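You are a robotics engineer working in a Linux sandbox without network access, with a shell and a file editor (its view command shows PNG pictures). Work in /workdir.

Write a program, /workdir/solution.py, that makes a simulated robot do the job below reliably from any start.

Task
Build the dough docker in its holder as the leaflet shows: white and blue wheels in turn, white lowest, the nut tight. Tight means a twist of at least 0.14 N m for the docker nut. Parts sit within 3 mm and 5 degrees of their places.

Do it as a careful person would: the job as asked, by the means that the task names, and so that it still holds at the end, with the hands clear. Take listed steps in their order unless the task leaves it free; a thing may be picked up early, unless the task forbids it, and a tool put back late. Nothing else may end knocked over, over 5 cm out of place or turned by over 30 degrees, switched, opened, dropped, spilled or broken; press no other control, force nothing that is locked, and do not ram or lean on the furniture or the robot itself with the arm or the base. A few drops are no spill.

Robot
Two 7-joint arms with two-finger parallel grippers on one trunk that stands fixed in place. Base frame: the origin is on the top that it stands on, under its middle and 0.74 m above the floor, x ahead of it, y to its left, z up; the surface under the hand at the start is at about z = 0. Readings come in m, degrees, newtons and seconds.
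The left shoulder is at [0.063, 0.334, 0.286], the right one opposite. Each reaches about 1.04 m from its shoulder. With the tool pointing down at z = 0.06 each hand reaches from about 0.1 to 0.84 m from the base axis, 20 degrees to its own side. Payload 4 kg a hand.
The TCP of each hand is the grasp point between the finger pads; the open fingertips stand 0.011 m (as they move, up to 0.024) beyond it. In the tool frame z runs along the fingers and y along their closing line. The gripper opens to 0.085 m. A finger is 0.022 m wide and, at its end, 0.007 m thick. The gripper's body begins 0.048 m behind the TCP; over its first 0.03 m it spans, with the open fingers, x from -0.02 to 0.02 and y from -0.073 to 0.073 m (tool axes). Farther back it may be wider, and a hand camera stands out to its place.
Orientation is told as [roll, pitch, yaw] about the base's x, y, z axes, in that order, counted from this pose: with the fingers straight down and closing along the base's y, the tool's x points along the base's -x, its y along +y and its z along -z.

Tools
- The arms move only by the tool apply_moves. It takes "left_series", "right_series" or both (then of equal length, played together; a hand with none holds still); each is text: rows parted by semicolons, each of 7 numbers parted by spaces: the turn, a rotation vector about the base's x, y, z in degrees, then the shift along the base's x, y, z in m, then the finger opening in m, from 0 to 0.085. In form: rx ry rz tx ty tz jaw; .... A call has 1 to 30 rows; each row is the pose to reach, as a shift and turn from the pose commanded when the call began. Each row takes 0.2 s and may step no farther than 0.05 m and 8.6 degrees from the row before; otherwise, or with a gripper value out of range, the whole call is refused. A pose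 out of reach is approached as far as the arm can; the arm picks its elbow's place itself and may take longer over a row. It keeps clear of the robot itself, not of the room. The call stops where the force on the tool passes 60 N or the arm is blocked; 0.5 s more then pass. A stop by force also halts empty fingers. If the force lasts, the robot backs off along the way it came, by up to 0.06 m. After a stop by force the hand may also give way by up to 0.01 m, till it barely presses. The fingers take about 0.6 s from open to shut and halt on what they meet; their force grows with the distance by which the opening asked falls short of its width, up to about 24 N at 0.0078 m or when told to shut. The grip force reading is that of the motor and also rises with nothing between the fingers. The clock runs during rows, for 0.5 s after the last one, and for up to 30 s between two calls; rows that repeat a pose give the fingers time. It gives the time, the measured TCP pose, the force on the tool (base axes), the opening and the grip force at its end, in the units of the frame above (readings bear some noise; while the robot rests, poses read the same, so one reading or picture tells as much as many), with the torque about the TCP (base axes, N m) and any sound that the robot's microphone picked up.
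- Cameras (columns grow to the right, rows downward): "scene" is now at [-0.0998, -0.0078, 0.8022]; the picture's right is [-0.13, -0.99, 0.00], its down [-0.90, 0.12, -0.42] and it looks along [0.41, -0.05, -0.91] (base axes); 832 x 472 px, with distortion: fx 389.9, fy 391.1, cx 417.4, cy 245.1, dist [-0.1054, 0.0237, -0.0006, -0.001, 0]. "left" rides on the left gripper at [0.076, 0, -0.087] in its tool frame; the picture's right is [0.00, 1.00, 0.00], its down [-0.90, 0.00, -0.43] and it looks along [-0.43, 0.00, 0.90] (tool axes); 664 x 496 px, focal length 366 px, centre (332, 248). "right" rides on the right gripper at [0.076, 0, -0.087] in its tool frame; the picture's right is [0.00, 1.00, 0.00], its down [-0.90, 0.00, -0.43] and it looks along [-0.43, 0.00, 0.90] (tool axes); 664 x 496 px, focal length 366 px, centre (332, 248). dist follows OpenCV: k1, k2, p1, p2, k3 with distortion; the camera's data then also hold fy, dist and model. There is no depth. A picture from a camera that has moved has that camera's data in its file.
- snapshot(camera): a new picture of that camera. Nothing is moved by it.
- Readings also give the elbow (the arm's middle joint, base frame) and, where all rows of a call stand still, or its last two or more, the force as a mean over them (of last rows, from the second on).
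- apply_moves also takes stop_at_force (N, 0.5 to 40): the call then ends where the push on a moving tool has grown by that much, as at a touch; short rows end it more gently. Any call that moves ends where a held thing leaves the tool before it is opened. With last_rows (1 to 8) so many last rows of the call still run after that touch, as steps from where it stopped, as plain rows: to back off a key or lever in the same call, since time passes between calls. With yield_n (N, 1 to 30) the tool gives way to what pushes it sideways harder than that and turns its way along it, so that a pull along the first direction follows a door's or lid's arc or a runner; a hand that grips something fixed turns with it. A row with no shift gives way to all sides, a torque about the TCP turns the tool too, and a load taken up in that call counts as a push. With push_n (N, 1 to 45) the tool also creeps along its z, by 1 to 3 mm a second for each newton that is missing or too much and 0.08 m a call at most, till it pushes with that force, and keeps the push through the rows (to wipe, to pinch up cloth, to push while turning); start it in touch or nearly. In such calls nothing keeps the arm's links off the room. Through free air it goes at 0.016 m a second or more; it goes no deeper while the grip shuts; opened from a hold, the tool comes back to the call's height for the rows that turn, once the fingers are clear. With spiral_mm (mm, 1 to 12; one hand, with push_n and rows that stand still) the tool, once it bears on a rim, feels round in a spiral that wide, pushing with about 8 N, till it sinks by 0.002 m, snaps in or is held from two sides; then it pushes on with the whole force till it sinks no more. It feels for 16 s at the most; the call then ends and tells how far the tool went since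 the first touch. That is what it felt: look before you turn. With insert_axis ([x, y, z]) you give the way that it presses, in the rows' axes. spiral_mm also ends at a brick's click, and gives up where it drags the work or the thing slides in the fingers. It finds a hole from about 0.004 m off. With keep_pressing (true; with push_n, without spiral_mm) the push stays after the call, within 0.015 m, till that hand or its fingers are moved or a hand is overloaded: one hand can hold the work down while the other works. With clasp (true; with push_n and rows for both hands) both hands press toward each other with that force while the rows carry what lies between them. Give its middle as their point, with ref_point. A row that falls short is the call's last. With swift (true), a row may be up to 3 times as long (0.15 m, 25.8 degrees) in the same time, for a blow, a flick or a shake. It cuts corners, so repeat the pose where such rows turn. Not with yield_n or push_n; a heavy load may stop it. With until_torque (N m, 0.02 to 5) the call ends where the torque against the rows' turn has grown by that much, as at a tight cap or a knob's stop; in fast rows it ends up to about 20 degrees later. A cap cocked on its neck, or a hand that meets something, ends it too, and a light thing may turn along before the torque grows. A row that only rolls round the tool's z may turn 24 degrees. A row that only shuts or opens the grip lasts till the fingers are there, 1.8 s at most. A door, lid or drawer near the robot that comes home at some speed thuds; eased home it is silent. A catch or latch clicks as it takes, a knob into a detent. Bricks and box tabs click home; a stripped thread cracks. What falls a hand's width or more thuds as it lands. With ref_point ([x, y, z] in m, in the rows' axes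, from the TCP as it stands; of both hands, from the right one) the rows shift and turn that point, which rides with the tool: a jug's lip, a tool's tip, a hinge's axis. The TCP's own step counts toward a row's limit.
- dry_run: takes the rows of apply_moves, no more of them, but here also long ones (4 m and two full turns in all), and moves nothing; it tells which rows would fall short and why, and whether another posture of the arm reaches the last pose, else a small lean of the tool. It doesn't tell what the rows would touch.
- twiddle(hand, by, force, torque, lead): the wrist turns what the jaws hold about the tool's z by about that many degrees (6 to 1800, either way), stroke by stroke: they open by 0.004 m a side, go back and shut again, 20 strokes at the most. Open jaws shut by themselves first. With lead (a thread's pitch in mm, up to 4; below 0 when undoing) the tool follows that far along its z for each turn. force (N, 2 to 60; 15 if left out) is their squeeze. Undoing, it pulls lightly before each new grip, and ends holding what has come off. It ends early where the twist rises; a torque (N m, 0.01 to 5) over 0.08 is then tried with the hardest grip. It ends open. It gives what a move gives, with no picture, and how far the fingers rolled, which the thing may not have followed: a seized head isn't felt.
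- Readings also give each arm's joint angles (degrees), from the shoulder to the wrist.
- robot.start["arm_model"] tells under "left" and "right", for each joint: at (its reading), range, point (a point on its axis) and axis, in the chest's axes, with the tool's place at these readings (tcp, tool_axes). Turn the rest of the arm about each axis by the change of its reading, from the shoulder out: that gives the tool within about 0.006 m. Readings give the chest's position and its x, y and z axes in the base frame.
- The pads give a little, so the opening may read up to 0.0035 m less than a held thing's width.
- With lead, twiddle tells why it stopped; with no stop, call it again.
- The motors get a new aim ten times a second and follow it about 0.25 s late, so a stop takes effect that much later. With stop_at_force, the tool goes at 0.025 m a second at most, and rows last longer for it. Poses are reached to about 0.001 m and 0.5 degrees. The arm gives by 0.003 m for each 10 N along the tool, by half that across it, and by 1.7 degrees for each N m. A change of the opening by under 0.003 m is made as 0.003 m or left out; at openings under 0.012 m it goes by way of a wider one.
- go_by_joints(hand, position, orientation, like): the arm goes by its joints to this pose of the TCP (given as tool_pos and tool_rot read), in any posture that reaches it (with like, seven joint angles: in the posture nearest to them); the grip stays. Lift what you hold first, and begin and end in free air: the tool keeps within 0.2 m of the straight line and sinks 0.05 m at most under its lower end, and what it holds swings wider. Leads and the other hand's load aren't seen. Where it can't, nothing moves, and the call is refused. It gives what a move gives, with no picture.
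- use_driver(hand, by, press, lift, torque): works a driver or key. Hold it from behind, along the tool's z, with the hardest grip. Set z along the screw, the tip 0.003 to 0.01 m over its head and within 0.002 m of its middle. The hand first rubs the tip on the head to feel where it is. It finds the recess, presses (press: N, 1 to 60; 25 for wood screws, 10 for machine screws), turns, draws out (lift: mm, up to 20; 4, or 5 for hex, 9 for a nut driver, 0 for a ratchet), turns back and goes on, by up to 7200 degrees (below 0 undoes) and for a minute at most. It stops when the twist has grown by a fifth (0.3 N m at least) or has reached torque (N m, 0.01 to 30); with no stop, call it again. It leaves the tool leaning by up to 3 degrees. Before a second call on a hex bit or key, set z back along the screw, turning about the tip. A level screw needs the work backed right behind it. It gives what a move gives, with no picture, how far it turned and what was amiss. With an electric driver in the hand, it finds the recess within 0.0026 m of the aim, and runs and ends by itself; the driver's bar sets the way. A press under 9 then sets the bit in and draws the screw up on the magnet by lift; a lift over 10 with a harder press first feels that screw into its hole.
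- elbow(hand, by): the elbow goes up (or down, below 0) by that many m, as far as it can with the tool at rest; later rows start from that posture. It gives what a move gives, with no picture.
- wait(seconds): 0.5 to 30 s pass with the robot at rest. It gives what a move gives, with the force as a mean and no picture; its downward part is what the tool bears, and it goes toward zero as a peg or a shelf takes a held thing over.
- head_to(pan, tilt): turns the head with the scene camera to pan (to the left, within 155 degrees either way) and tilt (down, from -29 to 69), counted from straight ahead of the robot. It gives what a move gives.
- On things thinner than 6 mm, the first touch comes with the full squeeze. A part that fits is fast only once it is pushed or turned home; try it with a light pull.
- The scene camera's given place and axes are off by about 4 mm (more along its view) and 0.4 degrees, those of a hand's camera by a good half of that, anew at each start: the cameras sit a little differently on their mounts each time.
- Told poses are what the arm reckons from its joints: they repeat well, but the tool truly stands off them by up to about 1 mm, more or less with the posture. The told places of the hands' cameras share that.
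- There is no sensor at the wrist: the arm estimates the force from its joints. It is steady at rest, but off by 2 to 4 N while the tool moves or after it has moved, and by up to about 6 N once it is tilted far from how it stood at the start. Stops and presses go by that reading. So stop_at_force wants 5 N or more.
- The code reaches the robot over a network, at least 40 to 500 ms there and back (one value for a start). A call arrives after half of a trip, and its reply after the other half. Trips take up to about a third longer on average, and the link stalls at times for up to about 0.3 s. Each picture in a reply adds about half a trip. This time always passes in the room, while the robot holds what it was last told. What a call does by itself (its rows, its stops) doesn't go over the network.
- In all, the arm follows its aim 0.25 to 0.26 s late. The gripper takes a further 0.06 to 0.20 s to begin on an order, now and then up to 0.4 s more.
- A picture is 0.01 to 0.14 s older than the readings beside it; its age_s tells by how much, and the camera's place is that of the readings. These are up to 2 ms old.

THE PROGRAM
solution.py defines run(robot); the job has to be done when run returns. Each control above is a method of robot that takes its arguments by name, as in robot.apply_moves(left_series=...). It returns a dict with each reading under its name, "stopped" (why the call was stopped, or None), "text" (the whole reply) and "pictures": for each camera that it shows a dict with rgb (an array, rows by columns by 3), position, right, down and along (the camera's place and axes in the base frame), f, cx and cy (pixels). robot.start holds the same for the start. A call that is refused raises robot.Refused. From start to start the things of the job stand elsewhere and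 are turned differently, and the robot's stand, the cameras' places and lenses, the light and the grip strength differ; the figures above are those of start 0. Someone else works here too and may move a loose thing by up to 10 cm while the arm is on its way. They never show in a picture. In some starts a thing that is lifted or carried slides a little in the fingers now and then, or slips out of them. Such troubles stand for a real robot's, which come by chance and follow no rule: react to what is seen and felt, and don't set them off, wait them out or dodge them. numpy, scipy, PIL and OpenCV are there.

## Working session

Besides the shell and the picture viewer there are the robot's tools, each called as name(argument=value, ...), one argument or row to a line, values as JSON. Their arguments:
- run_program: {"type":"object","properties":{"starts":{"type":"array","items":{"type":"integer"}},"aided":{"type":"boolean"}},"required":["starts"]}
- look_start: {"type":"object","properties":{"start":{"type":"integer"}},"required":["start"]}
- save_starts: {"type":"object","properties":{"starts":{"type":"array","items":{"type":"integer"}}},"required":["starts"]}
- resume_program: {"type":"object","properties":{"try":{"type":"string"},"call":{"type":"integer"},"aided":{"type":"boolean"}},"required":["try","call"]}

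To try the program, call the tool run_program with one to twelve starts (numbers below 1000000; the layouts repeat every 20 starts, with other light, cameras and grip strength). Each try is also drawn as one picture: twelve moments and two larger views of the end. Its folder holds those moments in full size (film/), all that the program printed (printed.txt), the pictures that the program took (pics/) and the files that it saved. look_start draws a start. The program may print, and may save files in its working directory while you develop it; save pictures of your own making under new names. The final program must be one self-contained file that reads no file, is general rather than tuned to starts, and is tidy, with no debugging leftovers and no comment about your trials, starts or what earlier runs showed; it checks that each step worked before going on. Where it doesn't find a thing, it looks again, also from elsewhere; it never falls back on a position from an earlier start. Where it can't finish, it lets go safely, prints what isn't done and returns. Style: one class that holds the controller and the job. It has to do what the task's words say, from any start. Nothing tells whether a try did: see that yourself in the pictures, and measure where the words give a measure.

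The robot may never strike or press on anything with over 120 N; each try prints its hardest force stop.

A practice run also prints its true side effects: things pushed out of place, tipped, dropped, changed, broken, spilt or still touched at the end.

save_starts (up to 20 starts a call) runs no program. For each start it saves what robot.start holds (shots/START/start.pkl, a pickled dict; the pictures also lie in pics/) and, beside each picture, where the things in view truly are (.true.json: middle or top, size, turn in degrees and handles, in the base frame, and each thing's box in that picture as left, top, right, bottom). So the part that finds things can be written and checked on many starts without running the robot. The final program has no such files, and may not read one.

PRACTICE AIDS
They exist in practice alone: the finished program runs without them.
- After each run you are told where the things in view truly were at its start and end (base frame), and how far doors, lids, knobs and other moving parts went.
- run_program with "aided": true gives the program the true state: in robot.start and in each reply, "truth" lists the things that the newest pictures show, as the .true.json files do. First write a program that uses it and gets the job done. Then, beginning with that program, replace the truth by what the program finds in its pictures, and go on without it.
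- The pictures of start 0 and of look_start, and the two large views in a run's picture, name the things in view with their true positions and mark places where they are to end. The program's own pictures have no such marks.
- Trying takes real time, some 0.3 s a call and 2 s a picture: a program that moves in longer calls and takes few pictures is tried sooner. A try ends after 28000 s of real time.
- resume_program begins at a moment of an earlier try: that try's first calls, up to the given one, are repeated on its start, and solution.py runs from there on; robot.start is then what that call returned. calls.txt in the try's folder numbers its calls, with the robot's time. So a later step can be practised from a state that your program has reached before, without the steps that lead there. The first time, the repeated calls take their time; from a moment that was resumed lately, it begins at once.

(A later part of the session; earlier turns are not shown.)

```bash
cd /workdir && sed -n 810,1182p core.py
```

```text
            self.note(picture)
        if "scene" not in self.mounts:
            self.adjust("scene", [self.sighting(self.overview, part.xy, part.top)
                                  for part in self.detect(self.overview)[0] if part.alone],
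                        [np.r_[part.xy, part.top] for part in self.parts if part.range < 0.5])
            self.map_table()
            self.note(self.overview)
        guess, window = (self.holder[:2], 0.009) if self.tip is None else (self.tip, 0.003)
        tips = [(picture, self.find_tip(picture, guess, window)) for picture in pictures]
        tips = [self.sighting(picture, tip, TIP_Z) for picture, tip in tips if tip is not None]
        if self.tip is None:
            if len(tips) < 2:
                raise Stuck("the axle's tip was not found")
            self.tip = np.median([tip.point[:2] for tip in tips], axis=0)
            self.holder[:2] = self.tip
        self.adjust(hand, sightings + [tip for tip in tips if np.linalg.norm(tip.point[:2] - self.tip) < 0.003])

    def search(self, kind):
        """Looks for a part of this kind with the scene camera, then with the hands where that cannot see."""
        for hand in HANDS:
            self.park(hand)
        spots = self.grid(*[np.arange(-0.6, 0.6, 0.02)] * 2, [0.01]).reshape(-1, 3) + (*self.holder[:2], 0)
        spots = spots[(self.distance(spots) > 0.012) & (spots[:, 0] > -0.05)]
        spots = sorted(spots, key=lambda spot: np.linalg.norm(spot[:2] - self.holder[:2]))
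        spots = [spot for spot in spots if self.ours(Item(xy=spot[:2], alone=True))]
        camera = "scene"
        for _ in range(25):
            if camera:
                shows = self.note(self.take(camera))
                spots = [spot for spot in spots if not shows(spot[:2])]
                grip = self.plan_grip(kind)
                if grip:
                    return grip
            if not spots:
                break
            spot = spots[0]
            spots = [other for other in spots if np.linalg.norm(other - spot) > 0.025]
            camera = self.turn_camera_on(spot)
        return None

    def turn_camera_on(self, spot):
        """Takes a hand to where its camera has a free view of this spot; gives that hand, or None."""
        views = [(self.attitude(yaw), back, aside) for yaw in range(0, 360, 30)
                 for back, aside in ((0.06, 0), (0.02, -0.13), (0.02, 0.13), (-0.07, 0))]
        attitudes = np.array([view[0] for view in views])
        places = np.array([np.r_[spot[:2], TRAVEL_Z] + attitude @ (-back, aside, 0) for attitude, back, aside in views])
        eyes = places + attitudes @ CAMERA
        free = self.distance(spot + np.linspace(0, 1, 25)[:, None, None] * (eyes - spot)).min(0)
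        options = []
        for hand in HANDS:
            joints, reachable = self.inverse(hand, places, attitudes)
            usable = reachable & (self.clearance(hand, joints, OPEN, planning=True) > 0.015)
            cost = self.effort(hand, joints) - 2000 * np.minimum(free, 0.012)
            options += [(cost[i], hand, i) for i in np.flatnonzero(usable)]
        for _, hand, i in sorted(options)[:3]:
            if self.approach(hand, places[i], attitudes[i], OPEN):
                return hand
        return None

    # ------------------------------------------------------------------ taking a part

    def effort(self, hand, joints):
        """Roughly the seconds that it takes to get this arm to rows of joint angles."""
        change = 0 if self.parked(self.other(hand)) else 10
        return np.abs(joints - self.joints(hand)).max(1) / 20 + change + 25 * (hand not in self.mounts)

    def grip_pose(self, kind, xy, yaw, tilt, offset):
        """The pose at which the closed fingers hold this part with their tips just above the table."""
        attitude, lean = self.attitude(yaw, tilt), np.radians(tilt)
        tips = self.finger_reach(2 * PARTS[kind].reach)
        place = np.r_[xy, 0] - attitude @ (offset - 0.011 * np.sin(lean), 0, tips - 0.004)
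        place[2] = 0.0015 + tips * np.cos(lean) + 0.011 * abs(np.sin(lean))
        return place, attitude

    def grips(self, part, hand, stances):
        """The ways in which this hand can take this part, each with its cost."""
        shape = PARTS[part.kind]
        count = 4 * shape.pins or 36
        yaws = part.angle + np.arange(count) * 360 / count
        if not shape.pins:
            yaws += self.state[hand + "_tool_rot"][2]
        ways = []
        for i, yaw in enumerate(yaws):
            for tilt, offset in stances:
                # A wheel is held by two pins a side, but by one where slanted pads would miss the second.
                steady = abs(tilt) <= (0 if shape.pins == 8 else 10)
                off_pins = abs((i if steady else i + 2) % 4 - 2) * bool(shape.pins)
                if not (shape.pins and offset):
                    ways.append(Item(yaw=yaw, tilt=tilt, offset=offset, steady=steady,
                                     cost=12 * off_pins + abs(tilt) + 2000 * abs(offset) + 25 * (not steady)))
        places, attitudes = map(np.array, zip(*(self.grip_pose(part.kind, part.xy, way.yaw, way.tilt, way.offset)
                                                for way in ways)))
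        opening = 2 * shape.reach + 0.012
        others = [other for other in self.parts if other is not part and np.linalg.norm(other.xy - part.xy) < 0.15]
        usable, room = np.arange(len(ways)), np.ones(len(ways))
        for z in (0.0, 0.025, 0.05, 0.085, 0.13, TRAVEL_Z - places[0, 2]):
            joints, reachable = self.inverse(hand, self.drawn_back(places, attitudes, places[:, 2] + z)[usable],
                                             attitudes[usable])
            room[usable] = np.minimum(room[usable], self.clearance(hand, joints, opening, None, others, planning=True))
            keep = reachable & (room[usable] > 0.002)
            usable, joints = usable[keep], joints[keep]
            if not len(usable):
                return []
        onward = np.abs(joints - self.inverse(hand, *self.look_pose())[0]).max(1) / 20
        cost = self.effort(hand, joints) + onward + 3000 * np.maximum(0.012 - room[usable], 0)
        # What lies close to the axle goes first, before the stack is in the way.
        cost += 400 * min(np.linalg.norm(part.xy - self.holder[:2]), 0.13)
        # A grip counts as failed where the camera would not see the part, or where a like one did fail.
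        top = np.r_[part.xy, part.top]
        eyes = self.drawn_back(places, attitudes, places[:, 2] + HOVER) + attitudes @ CAMERA
        failed = 1 * (self.distance(top + np.linspace(0.1, 1, 16)[:, None, None] * (eyes - top)).min(0) < 0.004)
        for mishap in self.mishaps_at(part.xy):
            likeness = (attitudes * mishap.attitude).sum(1)
            failed += (likeness[:, 0] > 0.8) & (likeness[:, 2] > 0.997)
            cost += 20
        return [Item(hand=hand, part=part, place=places[i], attitude=attitudes[i], opening=opening, tilt=ways[i].tilt,
                     steady=ways[i].steady, room=room[i], failed=failed[i], cost=seconds + ways[i].cost + 60 * failed[i])
                for i, seconds in zip(usable, cost)]

    def mishaps_at(self, xy):
        return [mishap for mishap in self.mishaps if np.linalg.norm(mishap.xy - xy) < 0.012]

    def note_mishap(self, grip, weight=1):
        self.mishaps.append(Item(xy=grip.part.xy, attitude=grip.attitude, weight=weight))

    def plan_grip(self, kind):
        """The best way to take a part of this kind: with the fingers upright if that can be."""
        parts = [part for part in self.parts
                 if part.kind == kind and sum(mishap.weight for mishap in self.mishaps_at(part.xy)) < 9]
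        best = None
        for stances in STANCES:
            options = [grip for part in parts for hand in HANDS for grip in self.grips(part, hand, stances)]
            best = min(options + [best] * bool(best), key=lambda grip: grip.cost, default=None)
            if best and best.room > 0.005 and not best.failed:
                break
        return best

    def take_up(self, grip):
        """Looks at the part from above and, if it lies as planned, takes and lifts it."""
        hand, part = grip.hand, grip.part
        planned = Item(**vars(part))
        shape = PARTS[part.kind]
        hover = self.drawn_back(grip.place, grip.attitude, grip.place[2] + HOVER)
        if not self.approach(hand, hover, grip.attitude, grip.opening):
            self.note_mishap(grip)
            return False
        part.range = np.inf
        self.note(self.take(hand))
        if part.range == np.inf:
            self.note_mishap(grip, weight=3)
            self.parts = [other for other in self.parts if other is not part]
            return False
        turned = abs(((part.angle - planned.angle) * shape.pins + 180) % 360 - 180) > 50
        shift = np.r_[part.xy - planned.xy, 0]
        joints = self.inverse(hand, grip.place + shift, grip.attitude)[0]
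        room = self.clearance(hand, joints, grip.opening, None, [other for other in self.parts if other is not part])[0]
        if part.kind != planned.kind or turned or np.linalg.norm(shift) > 0.002 or room < min(grip.room - 0.001, 0.005):
            return False
        self.slide(hand, self.drawn_back(grip.place + shift, grip.attitude, grip.place[2] + 0.018))
        arrived = self.slide(hand, grip.place + shift, step=0.004, stop_at_force=7)
        picture = self.take(hand)
        middle, contrast = self.fit_ring(picture, self.rims(part.kind), np.r_[part.xy, part.top], 0.004)
        if not arrived or contrast < 0.3 or np.linalg.norm(middle[:2] - part.xy) > 0.003:
            self.slide(hand, hover)
            self.note_mishap(grip)
            return False
        place, attitude = self.tool_pose(hand)
        self.held[hand] = Item(kind=part.kind, tilt=grip.tilt,
                               middle=attitude.T @ (middle - place - UP * part.top / 2) * (1, 0, 1))
        self.slide(hand, jaw=0)
        if not self.holds(hand):
            self.let_go(hand)
            self.slide(hand, hover)
            self.note_mishap(grip)
            return False
        self.parts.remove(part)
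        self.rise(hand)
        return True

    def let_go(self, hand):
        load, self.held[hand] = self.held[hand], None
        self.slide(hand, jaw=2 * PARTS[load.kind].reach + 0.012)

    def fetch(self, kind):
        """Gets a part of this kind into a hand, level, and gives that hand."""
        for _ in range(24):
            grip = self.plan_grip(kind) or self.search(kind)
            if grip is None:
                break
            if grip.hand not in self.mounts:
                self.calibrate(grip.hand)
            elif self.take_up(grip):
                if grip.steady:
                    return grip.hand
                self.set_down(grip.hand)
        raise Stuck(f"no {kind} could be found and taken")

    def set_down(self, hand):
        """Lays the held part on a free spot of the table, where it can be taken from above."""
        load = self.held[hand]
        spots = self.grid(np.arange(0.16, 0.5, 0.02), np.arange(-0.3, 0.3, 0.02), [0.01]).reshape(-1, 3)
        free = np.minimum(self.distance(spots, self.parts), 0.09)
        spots = spots[np.argsort(0.1 * np.linalg.norm(spots - self.aim[hand][0], axis=1) - free)[:40]]
        attitudes = np.array([self.attitude(yaw, np.clip(load.tilt, -35, 35)) for yaw in range(0, 360, 20)])
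        for spot in spots:
            places = np.r_[spot[:2], PARTS[load.kind].height / 2] - attitudes @ load.middle
            usable = self.inverse(hand, spot, self.attitude(180))[1]
            for z in (places[:, 2], TRAVEL_Z):
                joints, reachable = self.inverse(hand, self.drawn_back(places, attitudes, z), attitudes)
                usable = usable & reachable & (self.clearance(hand, joints, OPEN, None, self.parts, True) > 0.012)
            if not usable.any():
                continue
            i = np.argmin(np.where(usable, self.effort(hand, joints), np.inf))
            if self.approach(hand, self.drawn_back(places[i], attitudes[i], places[i, 2] + 0.02), attitudes[i]):
                if self.holds(hand):
                    self.slide(hand, places[i] - 0.0005 * UP, step=0.002, stop_at_force=6)
                    self.parts.append(Item(kind=load.kind, xy=spot[:2], top=PARTS[load.kind].height,
                                           angle=0.0, range=np.inf))
                self.let_go(hand)
                self.rise(hand)
                return
        raise Stuck(f"there is no room to put the {load.kind} down")

    # ------------------------------------------------------------------ putting a part on the axle

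    def see_load(self, hand, picture):
        """Measures how the held part sits in the fingers. Tells whether it was seen."""
        load = self.held[hand]
        place, attitude = self.tool_pose(hand)
        fits = []
        for change in (0, *np.arange(-27, 28, 3)):
            level = attitude @ self.attitude(0, load.tilt + change).T
            half = level[:, 2] * PARTS[load.kind].height / 2
            top, fit = self.fit_ring(picture, self.rims(load.kind), place + attitude @ load.middle + half,
                                     (0.009, 0.002), level, depth=0.008)
            fits.append((fit + 0.06 * (change == 0), load.tilt + change, top - half))
            if fits[0][0] > 0.56:
                break
        fit, tilt, middle = max(fits, key=lambda fit: fit[0])
        if fit < 0.3:
            return False
        load.tilt, load.middle = tilt, attitude.T @ (middle - place)
        return True

    def onto_tip(self, hand):
        """Feels the held part's hole onto the axle's tip. Tells whether it went on."""
        load = self.held[hand]
        for attempt, peck in enumerate(PECKS):
            if attempt < 3 or attempt % 3 == 0:
                if not self.approach(hand, *self.look_pose(tilt=load.tilt)) or not self.holds(hand):
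                    return False
                picture = self.take(hand)
                if not self.see_load(hand, picture) or abs(load.tilt) > 12:
                    return False
                tip = self.find_tip(picture, self.tip, 0.003)
                self.tip = self.tip if tip is None else tip
            attitude = self.attitude(180, load.tilt)
            touch = np.r_[self.tip + peck, TIP_Z + PARTS[load.kind].height / 2] - attitude @ load.middle
            self.slide(hand, touch + 0.004 * UP, attitude)
            for _ in range(3):
                if not self.holds(hand):
                    return False
                self.slide(hand, touch - 0.008 * UP, step=0.0015, stop_at_force=6)
                sunk = touch[2] - self.tool_pose(hand)[0][2]
                if sunk > -0.002:
                    break
            if sunk > 0.003 and self.holds(hand):
                return True
            self.slide(hand, touch + 0.004 * UP)
        return False

    def on_axle(self, hand, kind, top):
        """Whether a part of this kind shows on the axle with its top at this height."""
        shape = PARTS[kind]
        for yaw in (180, 140):
            self.approach(hand, *self.look_pose(yaw, back=0.0))
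            picture = self.take(hand)
            middle, fit = self.fit_ring(picture, [(shape.face, 0, 0)], np.r_[self.tip, top], 0.0015)
            ring = self.circle(shape.face - 0.003, 36) + middle
            if self.sample(picture, picture.tones[shape.tone], ring[None]).mean() > 0.6 and (shape.pins or fit > 0.32):
                return True
        return False

    def give_up_load(self, hand):
        """Puts the held part back on the table, or opens the fingers if it has gone."""
        self.rise(hand)
        if self.holds(hand):
            self.set_down(hand)
        else:
            self.let_go(hand)

    def add(self, kind):
        """Puts the next part of the stack on the axle."""
        for _ in range(6):
            hand = self.fetch(kind)
            if not self.onto_tip(hand):
                self.give_up_load(hand)
                continue
            place, attitude = self.aim[hand]
            underside = (attitude @ self.held[hand].middle)[2] - PARTS[kind].height / 2
            lowest = max(TIP_Z - PALM, self.stack_top() - underside + 0.001)
            self.slide(hand, (*place[:2], min(lowest, place[2])), step=0.005, stop_at_force=10)
            self.let_go(hand)
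            self.slide(hand, (*place[:2], TRAVEL_Z))
            if self.on_axle(hand, kind, self.stack_top(self.placed + 1)):
                self.placed += 1
                return
        raise Stuck(f"the {kind} could not be put on the axle")

    # ------------------------------------------------------------------ the nut

    def twiddle(self, hand, by, **options):
        """Turns the nut; gives how far the fingers rolled and whether the twist stopped them."""
        try:
            reply = self.call("twiddle", hand=hand, by=by, lead=np.sign(by) * 1000 * PITCH, force=15, **options)
        except self.robot.Refused:
            reply = {**self.call("wait", seconds=0.5), "fingers rolled": 0.0}
        self.aim[hand], self.jaw[hand] = self.tool_pose(hand), self.gap(hand)
        return abs(reply["fingers rolled"]), reply["stopped"] or ""

    def hold_nut(self, hand, place):
        """Brings the open fingers round the nut, upright, without rolling the wrist."""
        self.slide(hand, place, self.attitude(self.state[hand + "_tool_rot"][2]), step=0.004)

    def run_nut_down(self, hand):
        """Turns the nut that sits on the axle's tip down until it is tight. Tells whether it is."""
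        load = self.held[hand]
        place, attitude = self.aim[hand]
        middle = self.tool_pose(hand)[0] + attitude @ (load.middle * (1, 0, 1))
        place = np.r_[middle[:2], middle[2] - PARTS["nut"].height / 2 + 0.001 + self.finger_reach(0.026)]
        self.let_go(hand)
        self.hold_nut(hand, place)
        self.slide(hand, jaw=0)
        self.slide(hand, place - 0.004 * UP, step=0.001, stop_at_force=5)
        rolled = 0.0
        for _ in range(20):
            angle, stop = self.twiddle(hand, 300, torque=TIGHTEN)
            rolled += angle
            if "torque" in stop and angle < 20:
                break
            self.hold_nut(hand, place - UP * min(PITCH * rolled / 360, 0.008))
        self.slide(hand, (*self.aim[hand][0][:2], TRAVEL_Z))
        return "torque" in stop and self.on_axle(hand, "nut", NUT_TOP)

    def fasten(self):
        for _ in range(6):
            hand = self.fetch("nut")
            if not self.onto_tip(hand):
                self.give_up_load(hand)
            elif self.run_nut_down(hand):
                return
            else:
                break
        raise Stuck("the nut could not be tightened")

    # ------------------------------------------------------------------ the job

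    def build(self):
        try:
            self.survey()
            for kind in STACK:
                self.add(kind)
            self.fasten()
            print("The dough docker is built and its nut is tight.")
        except (Stuck, self.robot.Refused) as trouble:
            print(f"Not done: {trouble}. Still to go on the axle: {', '.join(STACK[self.placed:] + ['nut'])}.")
        self.stand_clear()

    def stand_clear(self):
        for hand in HANDS:
            if self.held[hand]:
                self.give_up_load(hand)
            self.park(hand)
```

```bash
cd /workdir && cat dev_base.py xfull.py xdrop.py off.py odd.py t26.py ed.py lg.sh
```

```text
# ---------------------------------------------------------------- dev only
import pickle, time, traceback
NAME={'end disc':'end disc','white pin wheel':'white wheel','blue pin wheel':'blue wheel','wheel spacer':'spacer','docker nut':'nut'}
def mm(v): return np.round(np.asarray(v,float)*1000,1).tolist()
class Dev(DockerBuilder):
    n=0; ncall=0; out=open('log.txt','w')
    def log(s,*a): s.out.write(' '.join(map(str,(f"[{s.ncall} {s.state['t']:.0f}]",*a)))+'\n'); s.out.flush()
    def call(s,control,**k):
        s.ncall+=1
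        try: r=super().call(control,**k)
        except s.robot.Refused as e:
            s.log('REFUSED',control,str(e)[:150]); raise
        x=[l for l in r['text'].split('\n') if not l.startswith(('left','right','chest','head','t:','stopped','stops so'))]
        if control!='snapshot' and (r['stopped'] or x):
            h=k.get('hand') or ('left' if 'left_series' in k else 'right')
            s.log('  ',control,'STOP' if r['stopped'] else '',(r['stopped'] or '').replace('stopped in ','').replace('the force on the tool','force')[:110],r[h+'_tool_pos'],r[h+'_contact_force'],[l[:200] for l in x])
        if control=='snapshot':
            s.n+=1
            import sys
            who=s.who
            d={k2:v for k2,v in vars(s).items() if k2 not in('robot','clutter','overview','state')}
            st={k2:v for k2,v in s.state.items() if k2!='pictures'}
            def plain(v):
                if isinstance(v,Item): return {'__item__':{a:plain(b) for a,b in vars(v).items()}}
                if isinstance(v,dict): return {a:plain(b) for a,b in v.items()}
                if isinstance(v,list): return [plain(b) for b in v]
                return v
            shot={a:b for a,b in r['pictures'][k['camera']].items() if a!='rgb'}
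            name=f"d{s.ncall:04d}_{who}_{k['camera']}"
            pickle.dump(dict(fields=plain(d),state=st,shot=shot,camera=k['camera']),open(name+'.pkl','wb'))
            cv2.imwrite(name+'.png',r['pictures'][k['camera']]['rgb'][...,::-1])
        return r
    def near(s,xy,r=0.02):
        return [t for t in s.state.get('truth',[]) if t['name'] in NAME and np.linalg.norm(np.array(t['centre'][:2])-xy)<r]
    def survey(s):
        super().survey(); s.log('survey',mm(s.holder[:2]),s.leaflet,{k:sum(p.kind==k for p in s.parts) for k in PARTS})
    def calibrate(s,h):
        super().calibrate(h); s.log('calibrated',h,{c:(mm(m[:3]),np.degrees(m[3:]).round(2).tolist()) for c,m in s.mounts.items()},'holder',mm(s.holder[:2]),{k:sum(p.kind==k for p in s.parts) for k in PARTS})
    def find_tip(s,p,g,w):
        t=super().find_tip(p,g,w); s.log('  tip',None if t is None else mm(t)); return t
    def search(s,k):
        s.log('SEARCH',k); s.want=k; g=super().search(k); s.log('search ->',bool(g)); return g
    def note(s,p):
        r=super().note(p)
        if p.camera=='scene' and getattr(s,'want',None): s.log('  truth',[{a:b for a,b in t.items() if a not in('box','name')} for t in s.state.get('truth',[]) if NAME.get(t['name'])==s.want and np.linalg.norm(np.array(t['centre'][:2])-s.holder[:2])>0.004])
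        return r
    def twiddle(s,h,by,**k):
        t=time.time(); r=super().twiddle(h,by,**k); s.log('  tw real',round(time.time()-t),s.state[h+'_torque'],s.state[h+'_tool_rot'],s.gap(h)); return r
    def take(s,c):
        import sys
        s.who=sys._getframe(1).f_code.co_name
        
        return super().take(c)
    def set_down(s,h):
        s.log('SET DOWN',h); super().set_down(h)
    def take_up(s,g):
        x0=g.part.xy.copy(); ok=super().take_up(g)
        s.log('take',g.hand,g.part.kind,mm(x0),'moved',mm(g.part.xy-x0),f"yaw {s.state[g.hand+'_tool_rot'][2]:.0f} tilt {g.tilt} room {g.room*1000:.0f} fail {len(s.mishaps_at(g.part.xy))}",'OK' if ok else 'no',s.gap(g.hand))
        return ok
    def see_load(s,h,p):
        m0=s.held[h].middle.copy(); ok=super().see_load(h,p); s.log('  load',ok,mm(m0),'->',mm(s.held[h].middle),s.held[h].tilt,s.gap(h)); return ok
    def onto_tip(s,h):
        ok=super().onto_tip(h); s.log('  on',ok); return ok
    def on_axle(s,h,k,z):
        ok=super().on_axle(h,k,z); s.log('seated',s.placed,k,ok,[(t['name'][:5],t['centre'][2]) for t in s.near(s.holder[:2])][-20:] if not ok else ''); return ok
def run(robot):
    b=Dev(robot); t=time.time()
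    try: b.build()
    except Exception: print(traceback.format_exc()[-900:]); b.log(traceback.format_exc())
    print('real',round(time.time()-t))
import os
def start_no(): 
    import re
    return int(re.search(r'start(\d+)',os.getcwd()).group(1))
class Drop(Dev):
    odd=(); only=None
    def ours(s,q):
        if s.only and getattr(q,'kind','')=='blue wheel' and not s.mounts.get('x') and q.xy[0]>0.12 and not any(p.kind==q.kind and np.linalg.norm(p.xy-q.xy)<0.02 for p in s.parts): return False
        return super().ours(q)
    def plan_grip(s,kind):
        keep=s.parts; odd=[q for q in keep if min([np.linalg.norm(q.xy-d) for d in s.odd]+[1])<0.02]
        for q in odd: q.kind0=q.kind; s.mishaps.append(Item(xy=q.xy,attitude=np.eye(3),weight=9))
        return super().plan_grip(kind)
def drop_test(b,rng):
    n=int(rng.choice([2,4,6]))
    for kind in STACK[:n]: b.add(kind)
    lost=set()
    for i in range(26):
        kind=str(rng.choice([k for k in STACK[n:]+['nut','nut','end disc'] if k not in lost]))
        try: hand=b.fetch(kind)
        except Stuck: lost.add(kind); b.log('LOST',kind); continue
        b.call('snapshot',camera=hand)
        ang=rng.uniform(0,2*np.pi); u=np.array([np.cos(ang),np.sin(ang),0])
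        r=rng.choice([0.02,0.04,0.04,0.06,0.08,0.15]); a=rng.uniform(0,2*np.pi) if r!=0.04 else np.pi
        p=np.r_[b.tip+r*np.array([-abs(np.cos(a)) if r>0.1 else np.cos(a),np.sin(a)]),TRAVEL_Z]
        v=rng.choice([0.0,0.015,0.03]); at=b.attitude(180+rng.uniform(-30,30),rng.choice([0,0,4,8]))
        if not b.approach(hand,p-2*v*u,at): b.give_up_load(hand); continue
        w=2*PARTS[kind].reach+0.012
        rows='; '.join('0 0 0 %.4f %.4f 0 %.4f'%(*(u[:2]*v*k),w) for k in range(1,5))
        b.held[hand]=None; b.jaw[hand]=w; b.call('apply_moves',**{hand+'_series':rows}); b.aim[hand]=(b.tool_pose(hand)[0],at)
        old=[np.array(q.xy) for q in b.parts if q.kind==kind]
        b.park(hand); b.who='drop'; b.note(b.take('scene'))
        T=[t for t in b.state['truth'] if NAME.get(t['name'])==kind]
        T=[t for t in T if min([np.linalg.norm(t['centre'][:2]-q) for q in old+list(b.odd)]+[1])>0.012 and not(np.linalg.norm(t['centre'][:2]-b.tip)<0.002 and t['centre'][2]<b.stack_top())]
        b.log('DROP',kind,'at',mm(p[:2]-b.tip),'v',v,'->',[(mm(np.array(t['centre'])-np.r_[b.tip,0]),t['tilt']) for t in T])
        for t in T[:1]:
            c=np.array(t['centre'])
            if np.linalg.norm(c[:2]-b.tip)<0.002: b.placed+=1; continue
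            if 3<t['tilt']<177 or c[2]>0.008:
                b.odd=(*b.odd,c[:2]); k=0
                for yaw,z,back in ((180,0.065,0),(90,0.065,0),(270,0.065,0),(0,0.065,0),(135,0.065,0),(225,0.065,0),(180,TRAVEL_Z,0.03),(100,TRAVEL_Z,-0.03)):
                    at=b.attitude(yaw); pl=np.r_[c[:2],z]+at@(-back,0,0)
                    J,ok=b.inverse(hand,np.linspace(pl,np.r_[pl[:2],TRAVEL_Z],8),at)
                    if ok.all() and b.clearance(hand,J,0.045).min()>0.004 and (k<3 or z>0.1) and b.approach(hand,pl,at,0.045): b.who='odd'; b.call('snapshot',camera=hand); k+=1
def run(robot):
    b=Drop(robot); t=time.time(); s=start_no()
    try:
        b.survey()
        if s==15:
            b.calibrate('left'); b.only=1; b.parts=[q for q in b.parts if q.kind!='blue wheel' or q.xy[0]<0.12]
            b.add('end disc') ; b.log(b.fetch('blue wheel')); b.only=None; b.give_up_load('left'); b.placed=1
            global STACK; STACK=STACK[1:]; b.placed=0
            return
        drop_test(b,np.random.default_rng(s))
    except Exception: print(traceback.format_exc()[-300:]); b.log(traceback.format_exc())
    print('real',round(time.time()-t))
import pickle,json,numpy as np,sys,time,importlib
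import core
from core import *
class Fake:
    Refused=RuntimeError
    def __init__(s,st): s.start=st
NAME={'end disc':'end disc','white pin wheel':'white wheel','blue pin wheel':'blue wheel','wheel spacer':'spacer','docker nut':'nut'}
import glob,cv2
from PIL import Image, ImageDraw
def unplain(v):
    if isinstance(v,dict) and '__item__' in v: return Item(**{a:unplain(b) for a,b in v['__item__'].items()})
    if isinstance(v,dict): return {a:unplain(b) for a,b in v.items()}
    if isinstance(v,list): return [unplain(b) for b in v]
    return v
def restore(f):
    d=pickle.load(open(f,'rb')); b=DockerBuilder(Fake(d['state']))
    vars(b).update(unplain(d['fields']))
    shot=dict(d['shot'],rgb=np.array(Image.open(f[:-4]+'.png').convert('RGB')))
    p=b.develop(d['camera'],shot); p.rgb=shot['rgb']
    return b,p
def tile(b,p,centre,r,rings=(),txt='',size=220):
    px=b.project(p,np.array(centre)); rp=r*p.focal[0]/((np.array(centre)-p.place)@p.axes[:,2])
    k=size/(2*rp); M=np.array([[k,0,size/2-k*px[0]],[0,k,size/2-k*px[1]]])
    im=Image.fromarray(cv2.warpAffine(p.rgb,M,(size,size),flags=cv2.INTER_CUBIC)); D=ImageDraw.Draw(im)
    for pts,col in rings:
        for u,v in (b.project(p,pts)-px)*k+size/2: D.point((u,v),fill=col)
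    D.text((1,1),txt,fill=(255,0,0)); return im
def sheet(ims,out='/tmp/a.png',cols=7):
    w=ims[0].width;M=Image.new('RGB',(w*cols,w*max(1,(len(ims)+cols-1)//cols)))
    for k,i in enumerate(ims): M.paste(i,((k%cols)*w,(k//cols)*w))
    M.save(out)
def mm(v): return np.round(np.asarray(v,float)*1000,1).tolist()
def restore_full(f):
    b,p=restore(f); d=f.rsplit('/',1)[0]
    b0,p0=restore(sorted(glob.glob(d+'/d*_survey_scene.pkl'))[-1]); b0.mounts=b.mounts; b0.overview=p0; b0.map_table()
    b.clutter=b0.clutter; b.overview=p0
    return b,p
from off import *
import re
def cases():
    out=[]
    for f in sorted(glob.glob('runs/01[34]_*/log.txt')):
        d=f[:-8]; L=[l for l in open(f) if 'DROP' in l]
        ns=[int(re.match(r'\[(\d+)',l)[1]) for l in L]+[10**6]
        for l,n,n2 in zip(L,ns,ns[1:]):
            m=re.search(r'DROP (.*) at (\[.*?\]) v (\S+) -> (.*)',l); T=eval(m[4])
            F=[g for g in sorted(glob.glob(d+'/d*_odd_*.pkl')) if n<int(g.split('/d')[-1][:4])<n2]
            if F:
                tip=pickle.load(open(F[0],'rb'))['fields']['tip']
                out.append(dict(kind=m[1],c=np.array(T[0][0])/1000+np.r_[tip,0],tilt=min(T[0][1],180-T[0][1]),files=F,scene=glob.glob(d+f'/d{n:04d}_*scene.pkl')[0],name=f'{d[14:]}/{n}'))
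    return out
if __name__=='__main__':
    ims=[]
    for c in cases():
        for f in (c['files'][0],c['files'][-1]):
            b,p=restore(f); F=[q for q in b.detect(p)[0] if np.linalg.norm(q.xy-c['c'][:2])<0.015]
            ims.append(tile(b,p,c['c'],0.045,[],f"{c['name']} t{c['tilt']} z{c['c'][2]*1000:.0f} {len(c['files'])}\n"+str([(q.kind[:5],float(round(q.contrast,2))) for q in F]),190))
    sheet(ims,cols=10)
from odd import *
rng=np.random.default_rng(1); ims=[]
for c in cases()[1:]:
    P=[restore(f) for f in c['files']]; b=P[0][0]; ps=[p for _,p in P]
    ps=ps[-2:]+ps[:1]*(len(ps)>2)
    t=time.time(); m,a,fit=b.fit_pose(ps,c['kind'],c['c'][:2]+rng.uniform(-0.01,0.01,2))
    print(c['name'],c['kind'],len(ps),'err',mm(m-c['c']),'tilt',c['tilt'],round(np.degrees(np.arccos(a[2]))),'fit',round(fit,2),f'{time.time()-t:.0f}s')
    L=Rotation.align_vectors([a],[UP])[0].as_matrix(); S=PARTS[c['kind']]
    ims.append(tile(b,ps[0],c['c'],0.04,[(m+b.circle(S.face,60,z*S.height/2)@L.T,(255,0,0)) for z in(1,-1)],c['name'],190))
sheet(ims,cols=9)
class Ed:
    def __init__(s,f='core.py'): s.f=f; s.s=open(f).read()
    def rep(s,a,b,n=1):
        assert s.s.count(a)==n,(s.s.count(a),a); s.s=s.s.replace(a,b)
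    def method(s,name,new):
        i=s.s.index(f'    def {name}('); import re
        m=re.search(r'\n(    def |    @|    # -----|\n\ndef |\ndef )',s.s[i+10:]); j=i+10+m.start()+1 if m else len(s.s)
        s.s=s.s[:i]+(new.strip('\n')+'\n\n' if new else '')+s.s[j:]
    def save(s): open(s.f,'w').write(s.s)
#!/bin/bash
# show only the unusual lines of a log
grep -v -E "\]   tip \[|on True|seated .* True|load True|fail 0 OK" runs/$1/log.txt | cut -c1-${2:-200}
```

```bash
cd /workdir && ls runs | tr '\n' ' '; echo; grep -h -E "twiddle|tw real|twist|TORQUE|torq" runs/012_start11/log.txt | cut -c1-420 | tail -8; echo; grep -l "twiddle" runs/01[34]*/log.txt; for f in $(grep -l "twiddle" runs/01[34]*/log.txt | head -1); do tail -42 $f | cut -c1-330; done
```

```text
002_start0 003_start0 004_start0 005_start0 006_start0 007_start0 008_start0 009_start0 010_start0 011_start11 011_start14 011_start7 012_start1 012_start11 012_start13 012_start15 012_start16 012_start18 012_start2 012_start3 012_start6 012_start9 013_start0 013_start10 013_start12 013_start15 013_start17 013_start19 013_start21 013_start22 013_start23 013_start4 013_start5 013_start8 014_start10 014_start12 014_start15 014_start17 014_start5 014_start8 
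[315 667]    twiddle   [0.3449, -0.1319, 0.1919] [0.8, 0.4, -0.6] ['fingers rolled: 300.0', 'strokes: 3']
[315 667]   tw real 156 [-0.02, 0.04, -0.19] [-0.4, 0.0, 0.3] 0.0389
[317 698]    twiddle   [0.3448, -0.1325, 0.1903] [-1.0, 0.9, -0.6] ['fingers rolled: 300.0', 'strokes: 3']
[317 698]   tw real 159 [-0.16, -0.19, 0.04] [-0.5, -0.2, 60.6] 0.0389
[319 714]    twiddle STOP the twist at the wrist rose to the torque asked for [0.3455, -0.1321, 0.1901] [1.1, 0.6, -0.9] ['fingers rolled: 42.0', 'strokes: 2']
[319 714]   tw real 67 [-0.09, 0.07, 0.04] [0.1, -0.3, 60.7] 0.0384
[321 726]    twiddle STOP the twist at the wrist rose to the torque asked for [0.3469, -0.131, 0.1896] [0.9, -0.1, -0.2] ['fingers rolled: 1.0', 'strokes: 2']
[321 726]   tw real 42 [-0.07, 0.09, 0.0] [-0.1, 0.0, 57.7] 0.0396

runs/013_start0/log.txt
runs/013_start4/log.txt
[19 41]   tip [345.0, -33.3]
[19 41]   tip [344.5, -33.3]
[19 41] calibrated left {'left': ([-2.3, -0.3, -0.9], [-0.16, -0.24, 0.1]), 'scene': ([0.9, -10.9, 8.5], [-0.31, 0.48, 0.39])} holder [344.5, -33.3] {'end disc': 2, 'white wheel': 3, 'blue wheel': 3, 'spacer': 5, 'nut': 1}
[27 65] take left nut [245.2, -167.9] moved [0.3, -0.2] yaw -120 tilt 0 room 13 fail 0 OK 0.0268
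[30 71]   load True [-0.4, -0.0, 19.3] -> [-0.5, 0.9, 20.6] 0 0.0268
[30 71]   tip [344.7, -33.3]
[32 75]   on True
[36 80]    apply_moves STOP row 5 (left hand): force changed by as much as was asked; the commanded pose now lies on the row's line, as fa [0.344, -0.032, 0.1973] [1.0, 0.1, 0.6] []
[37 102]    twiddle   [0.3444, -0.0325, 0.1966] [0.0, 0.9, 0.5] ['fingers rolled: 300.0', 'strokes: 3']
[37 102]   tw real 25 [0.03, -0.14, -0.01] [0.5, 0.1, 60.1] 0.0409
[39 124]    twiddle   [0.344, -0.0317, 0.1956] [0.0, 0.3, 0.6] ['fingers rolled: 300.0', 'strokes: 3']
[39 124]   tw real 23 [0.04, -0.17, 0.02] [0.3, -0.1, -60.1] 0.0409
[41 156]    twiddle   [0.3444, -0.0311, 0.1955] [0.4, 0.9, 0.9] ['fingers rolled: 300.0', 'strokes: 3']
[41 156]   tw real 32 [0.01, -0.1, -0.01] [-0.1, 0.2, -0.4] 0.0409
[43 187]    twiddle   [0.3445, -0.0323, 0.1938] [-0.1, 1.4, -0.5] ['fingers rolled: 300.0', 'strokes: 3']
[43 187]   tw real 32 [-0.13, -0.23, -0.1] [0.5, 0.1, 60.0] 0.0409
[45 210]    twiddle   [0.3455, -0.0314, 0.1933] [0.6, 0.5, -0.1] ['fingers rolled: 300.0', 'strokes: 3']
[45 210]   tw real 23 [-0.04, -0.06, -0.03] [-0.4, 0.2, -60.1] 0.0409
[47 242]    twiddle   [0.3447, -0.032, 0.1911] [0.4, -1.3, 1.5] ['fingers rolled: 300.0', 'strokes: 3']
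[47 242]   tw real 30 [0.31, -0.18, -0.06] [-0.1, 0.0, -0.2] 0.0409
[49 273]    twiddle   [0.3452, -0.0318, 0.1907] [0.1, 0.7, 0.5] ['fingers rolled: 300.0', 'strokes: 3']
[49 273]   tw real 27 [-0.07, 0.07, -0.14] [-0.4, 0.3, 59.8] 0.0409
[51 288]    twiddle STOP the twist at the wrist rose to the torque asked for [0.3444, -0.0321, 0.1895] [1.6, 1.0, 0.5] ['fingers rolled: 55.0', 'strokes: 2']
[51 288]   tw real 13 [-0.16, 0.24, 0.02] [0.1, -0.1, 55.6] 0.04
[53 301]    twiddle STOP the twist at the wrist rose to the torque asked for [0.3448, -0.032, 0.1907] [0.6, 0.2, -0.8] ['fingers rolled: 2.0', 'strokes: 2']
[53 301]   tw real 12 [0.08, -0.12, -0.13] [0.1, -0.1, 49.8] 0.0392
[57 310] seated 0 nut True 
[57 310] RUN DOWN True
[63 317] T 0 179.8 0.0 [123.0] 0.0268
[66 320] T 0.3 179.8 0.0 [123.0] 0.0268
[69 323] T 0.6 179.5 0.2 [123.0] 0.0268
[72 326] T 0.9 179.5 0.16 [123.0] 0.0268
[75 328] T 1.2 179.1 0.26 [122.0] 0.0268
[78 331] T 1.5 179.1 0.26 [122.0] 0.0268
[81 334] T 2 178.4 0.24 [122.0] 0.0268
[84 337] T 2.5 177.7 0.2 [122.0] 0.0268
[87 340] T 3 177.4 0.21 [122.0] 0.0268
[90 342] T 4 176.1 0.11 [122.0] 0.0268
[93 345] T 5 175.3 0.06 [122.0] 0.0268
[96 348] T 6 174.4 0.17 [122.0] 0.0268
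[99 351] T 8 172.2 0.17 [122.0] 0.0268
[102 354] T open 172.2 -0.04 [122.0] 0.0389
```

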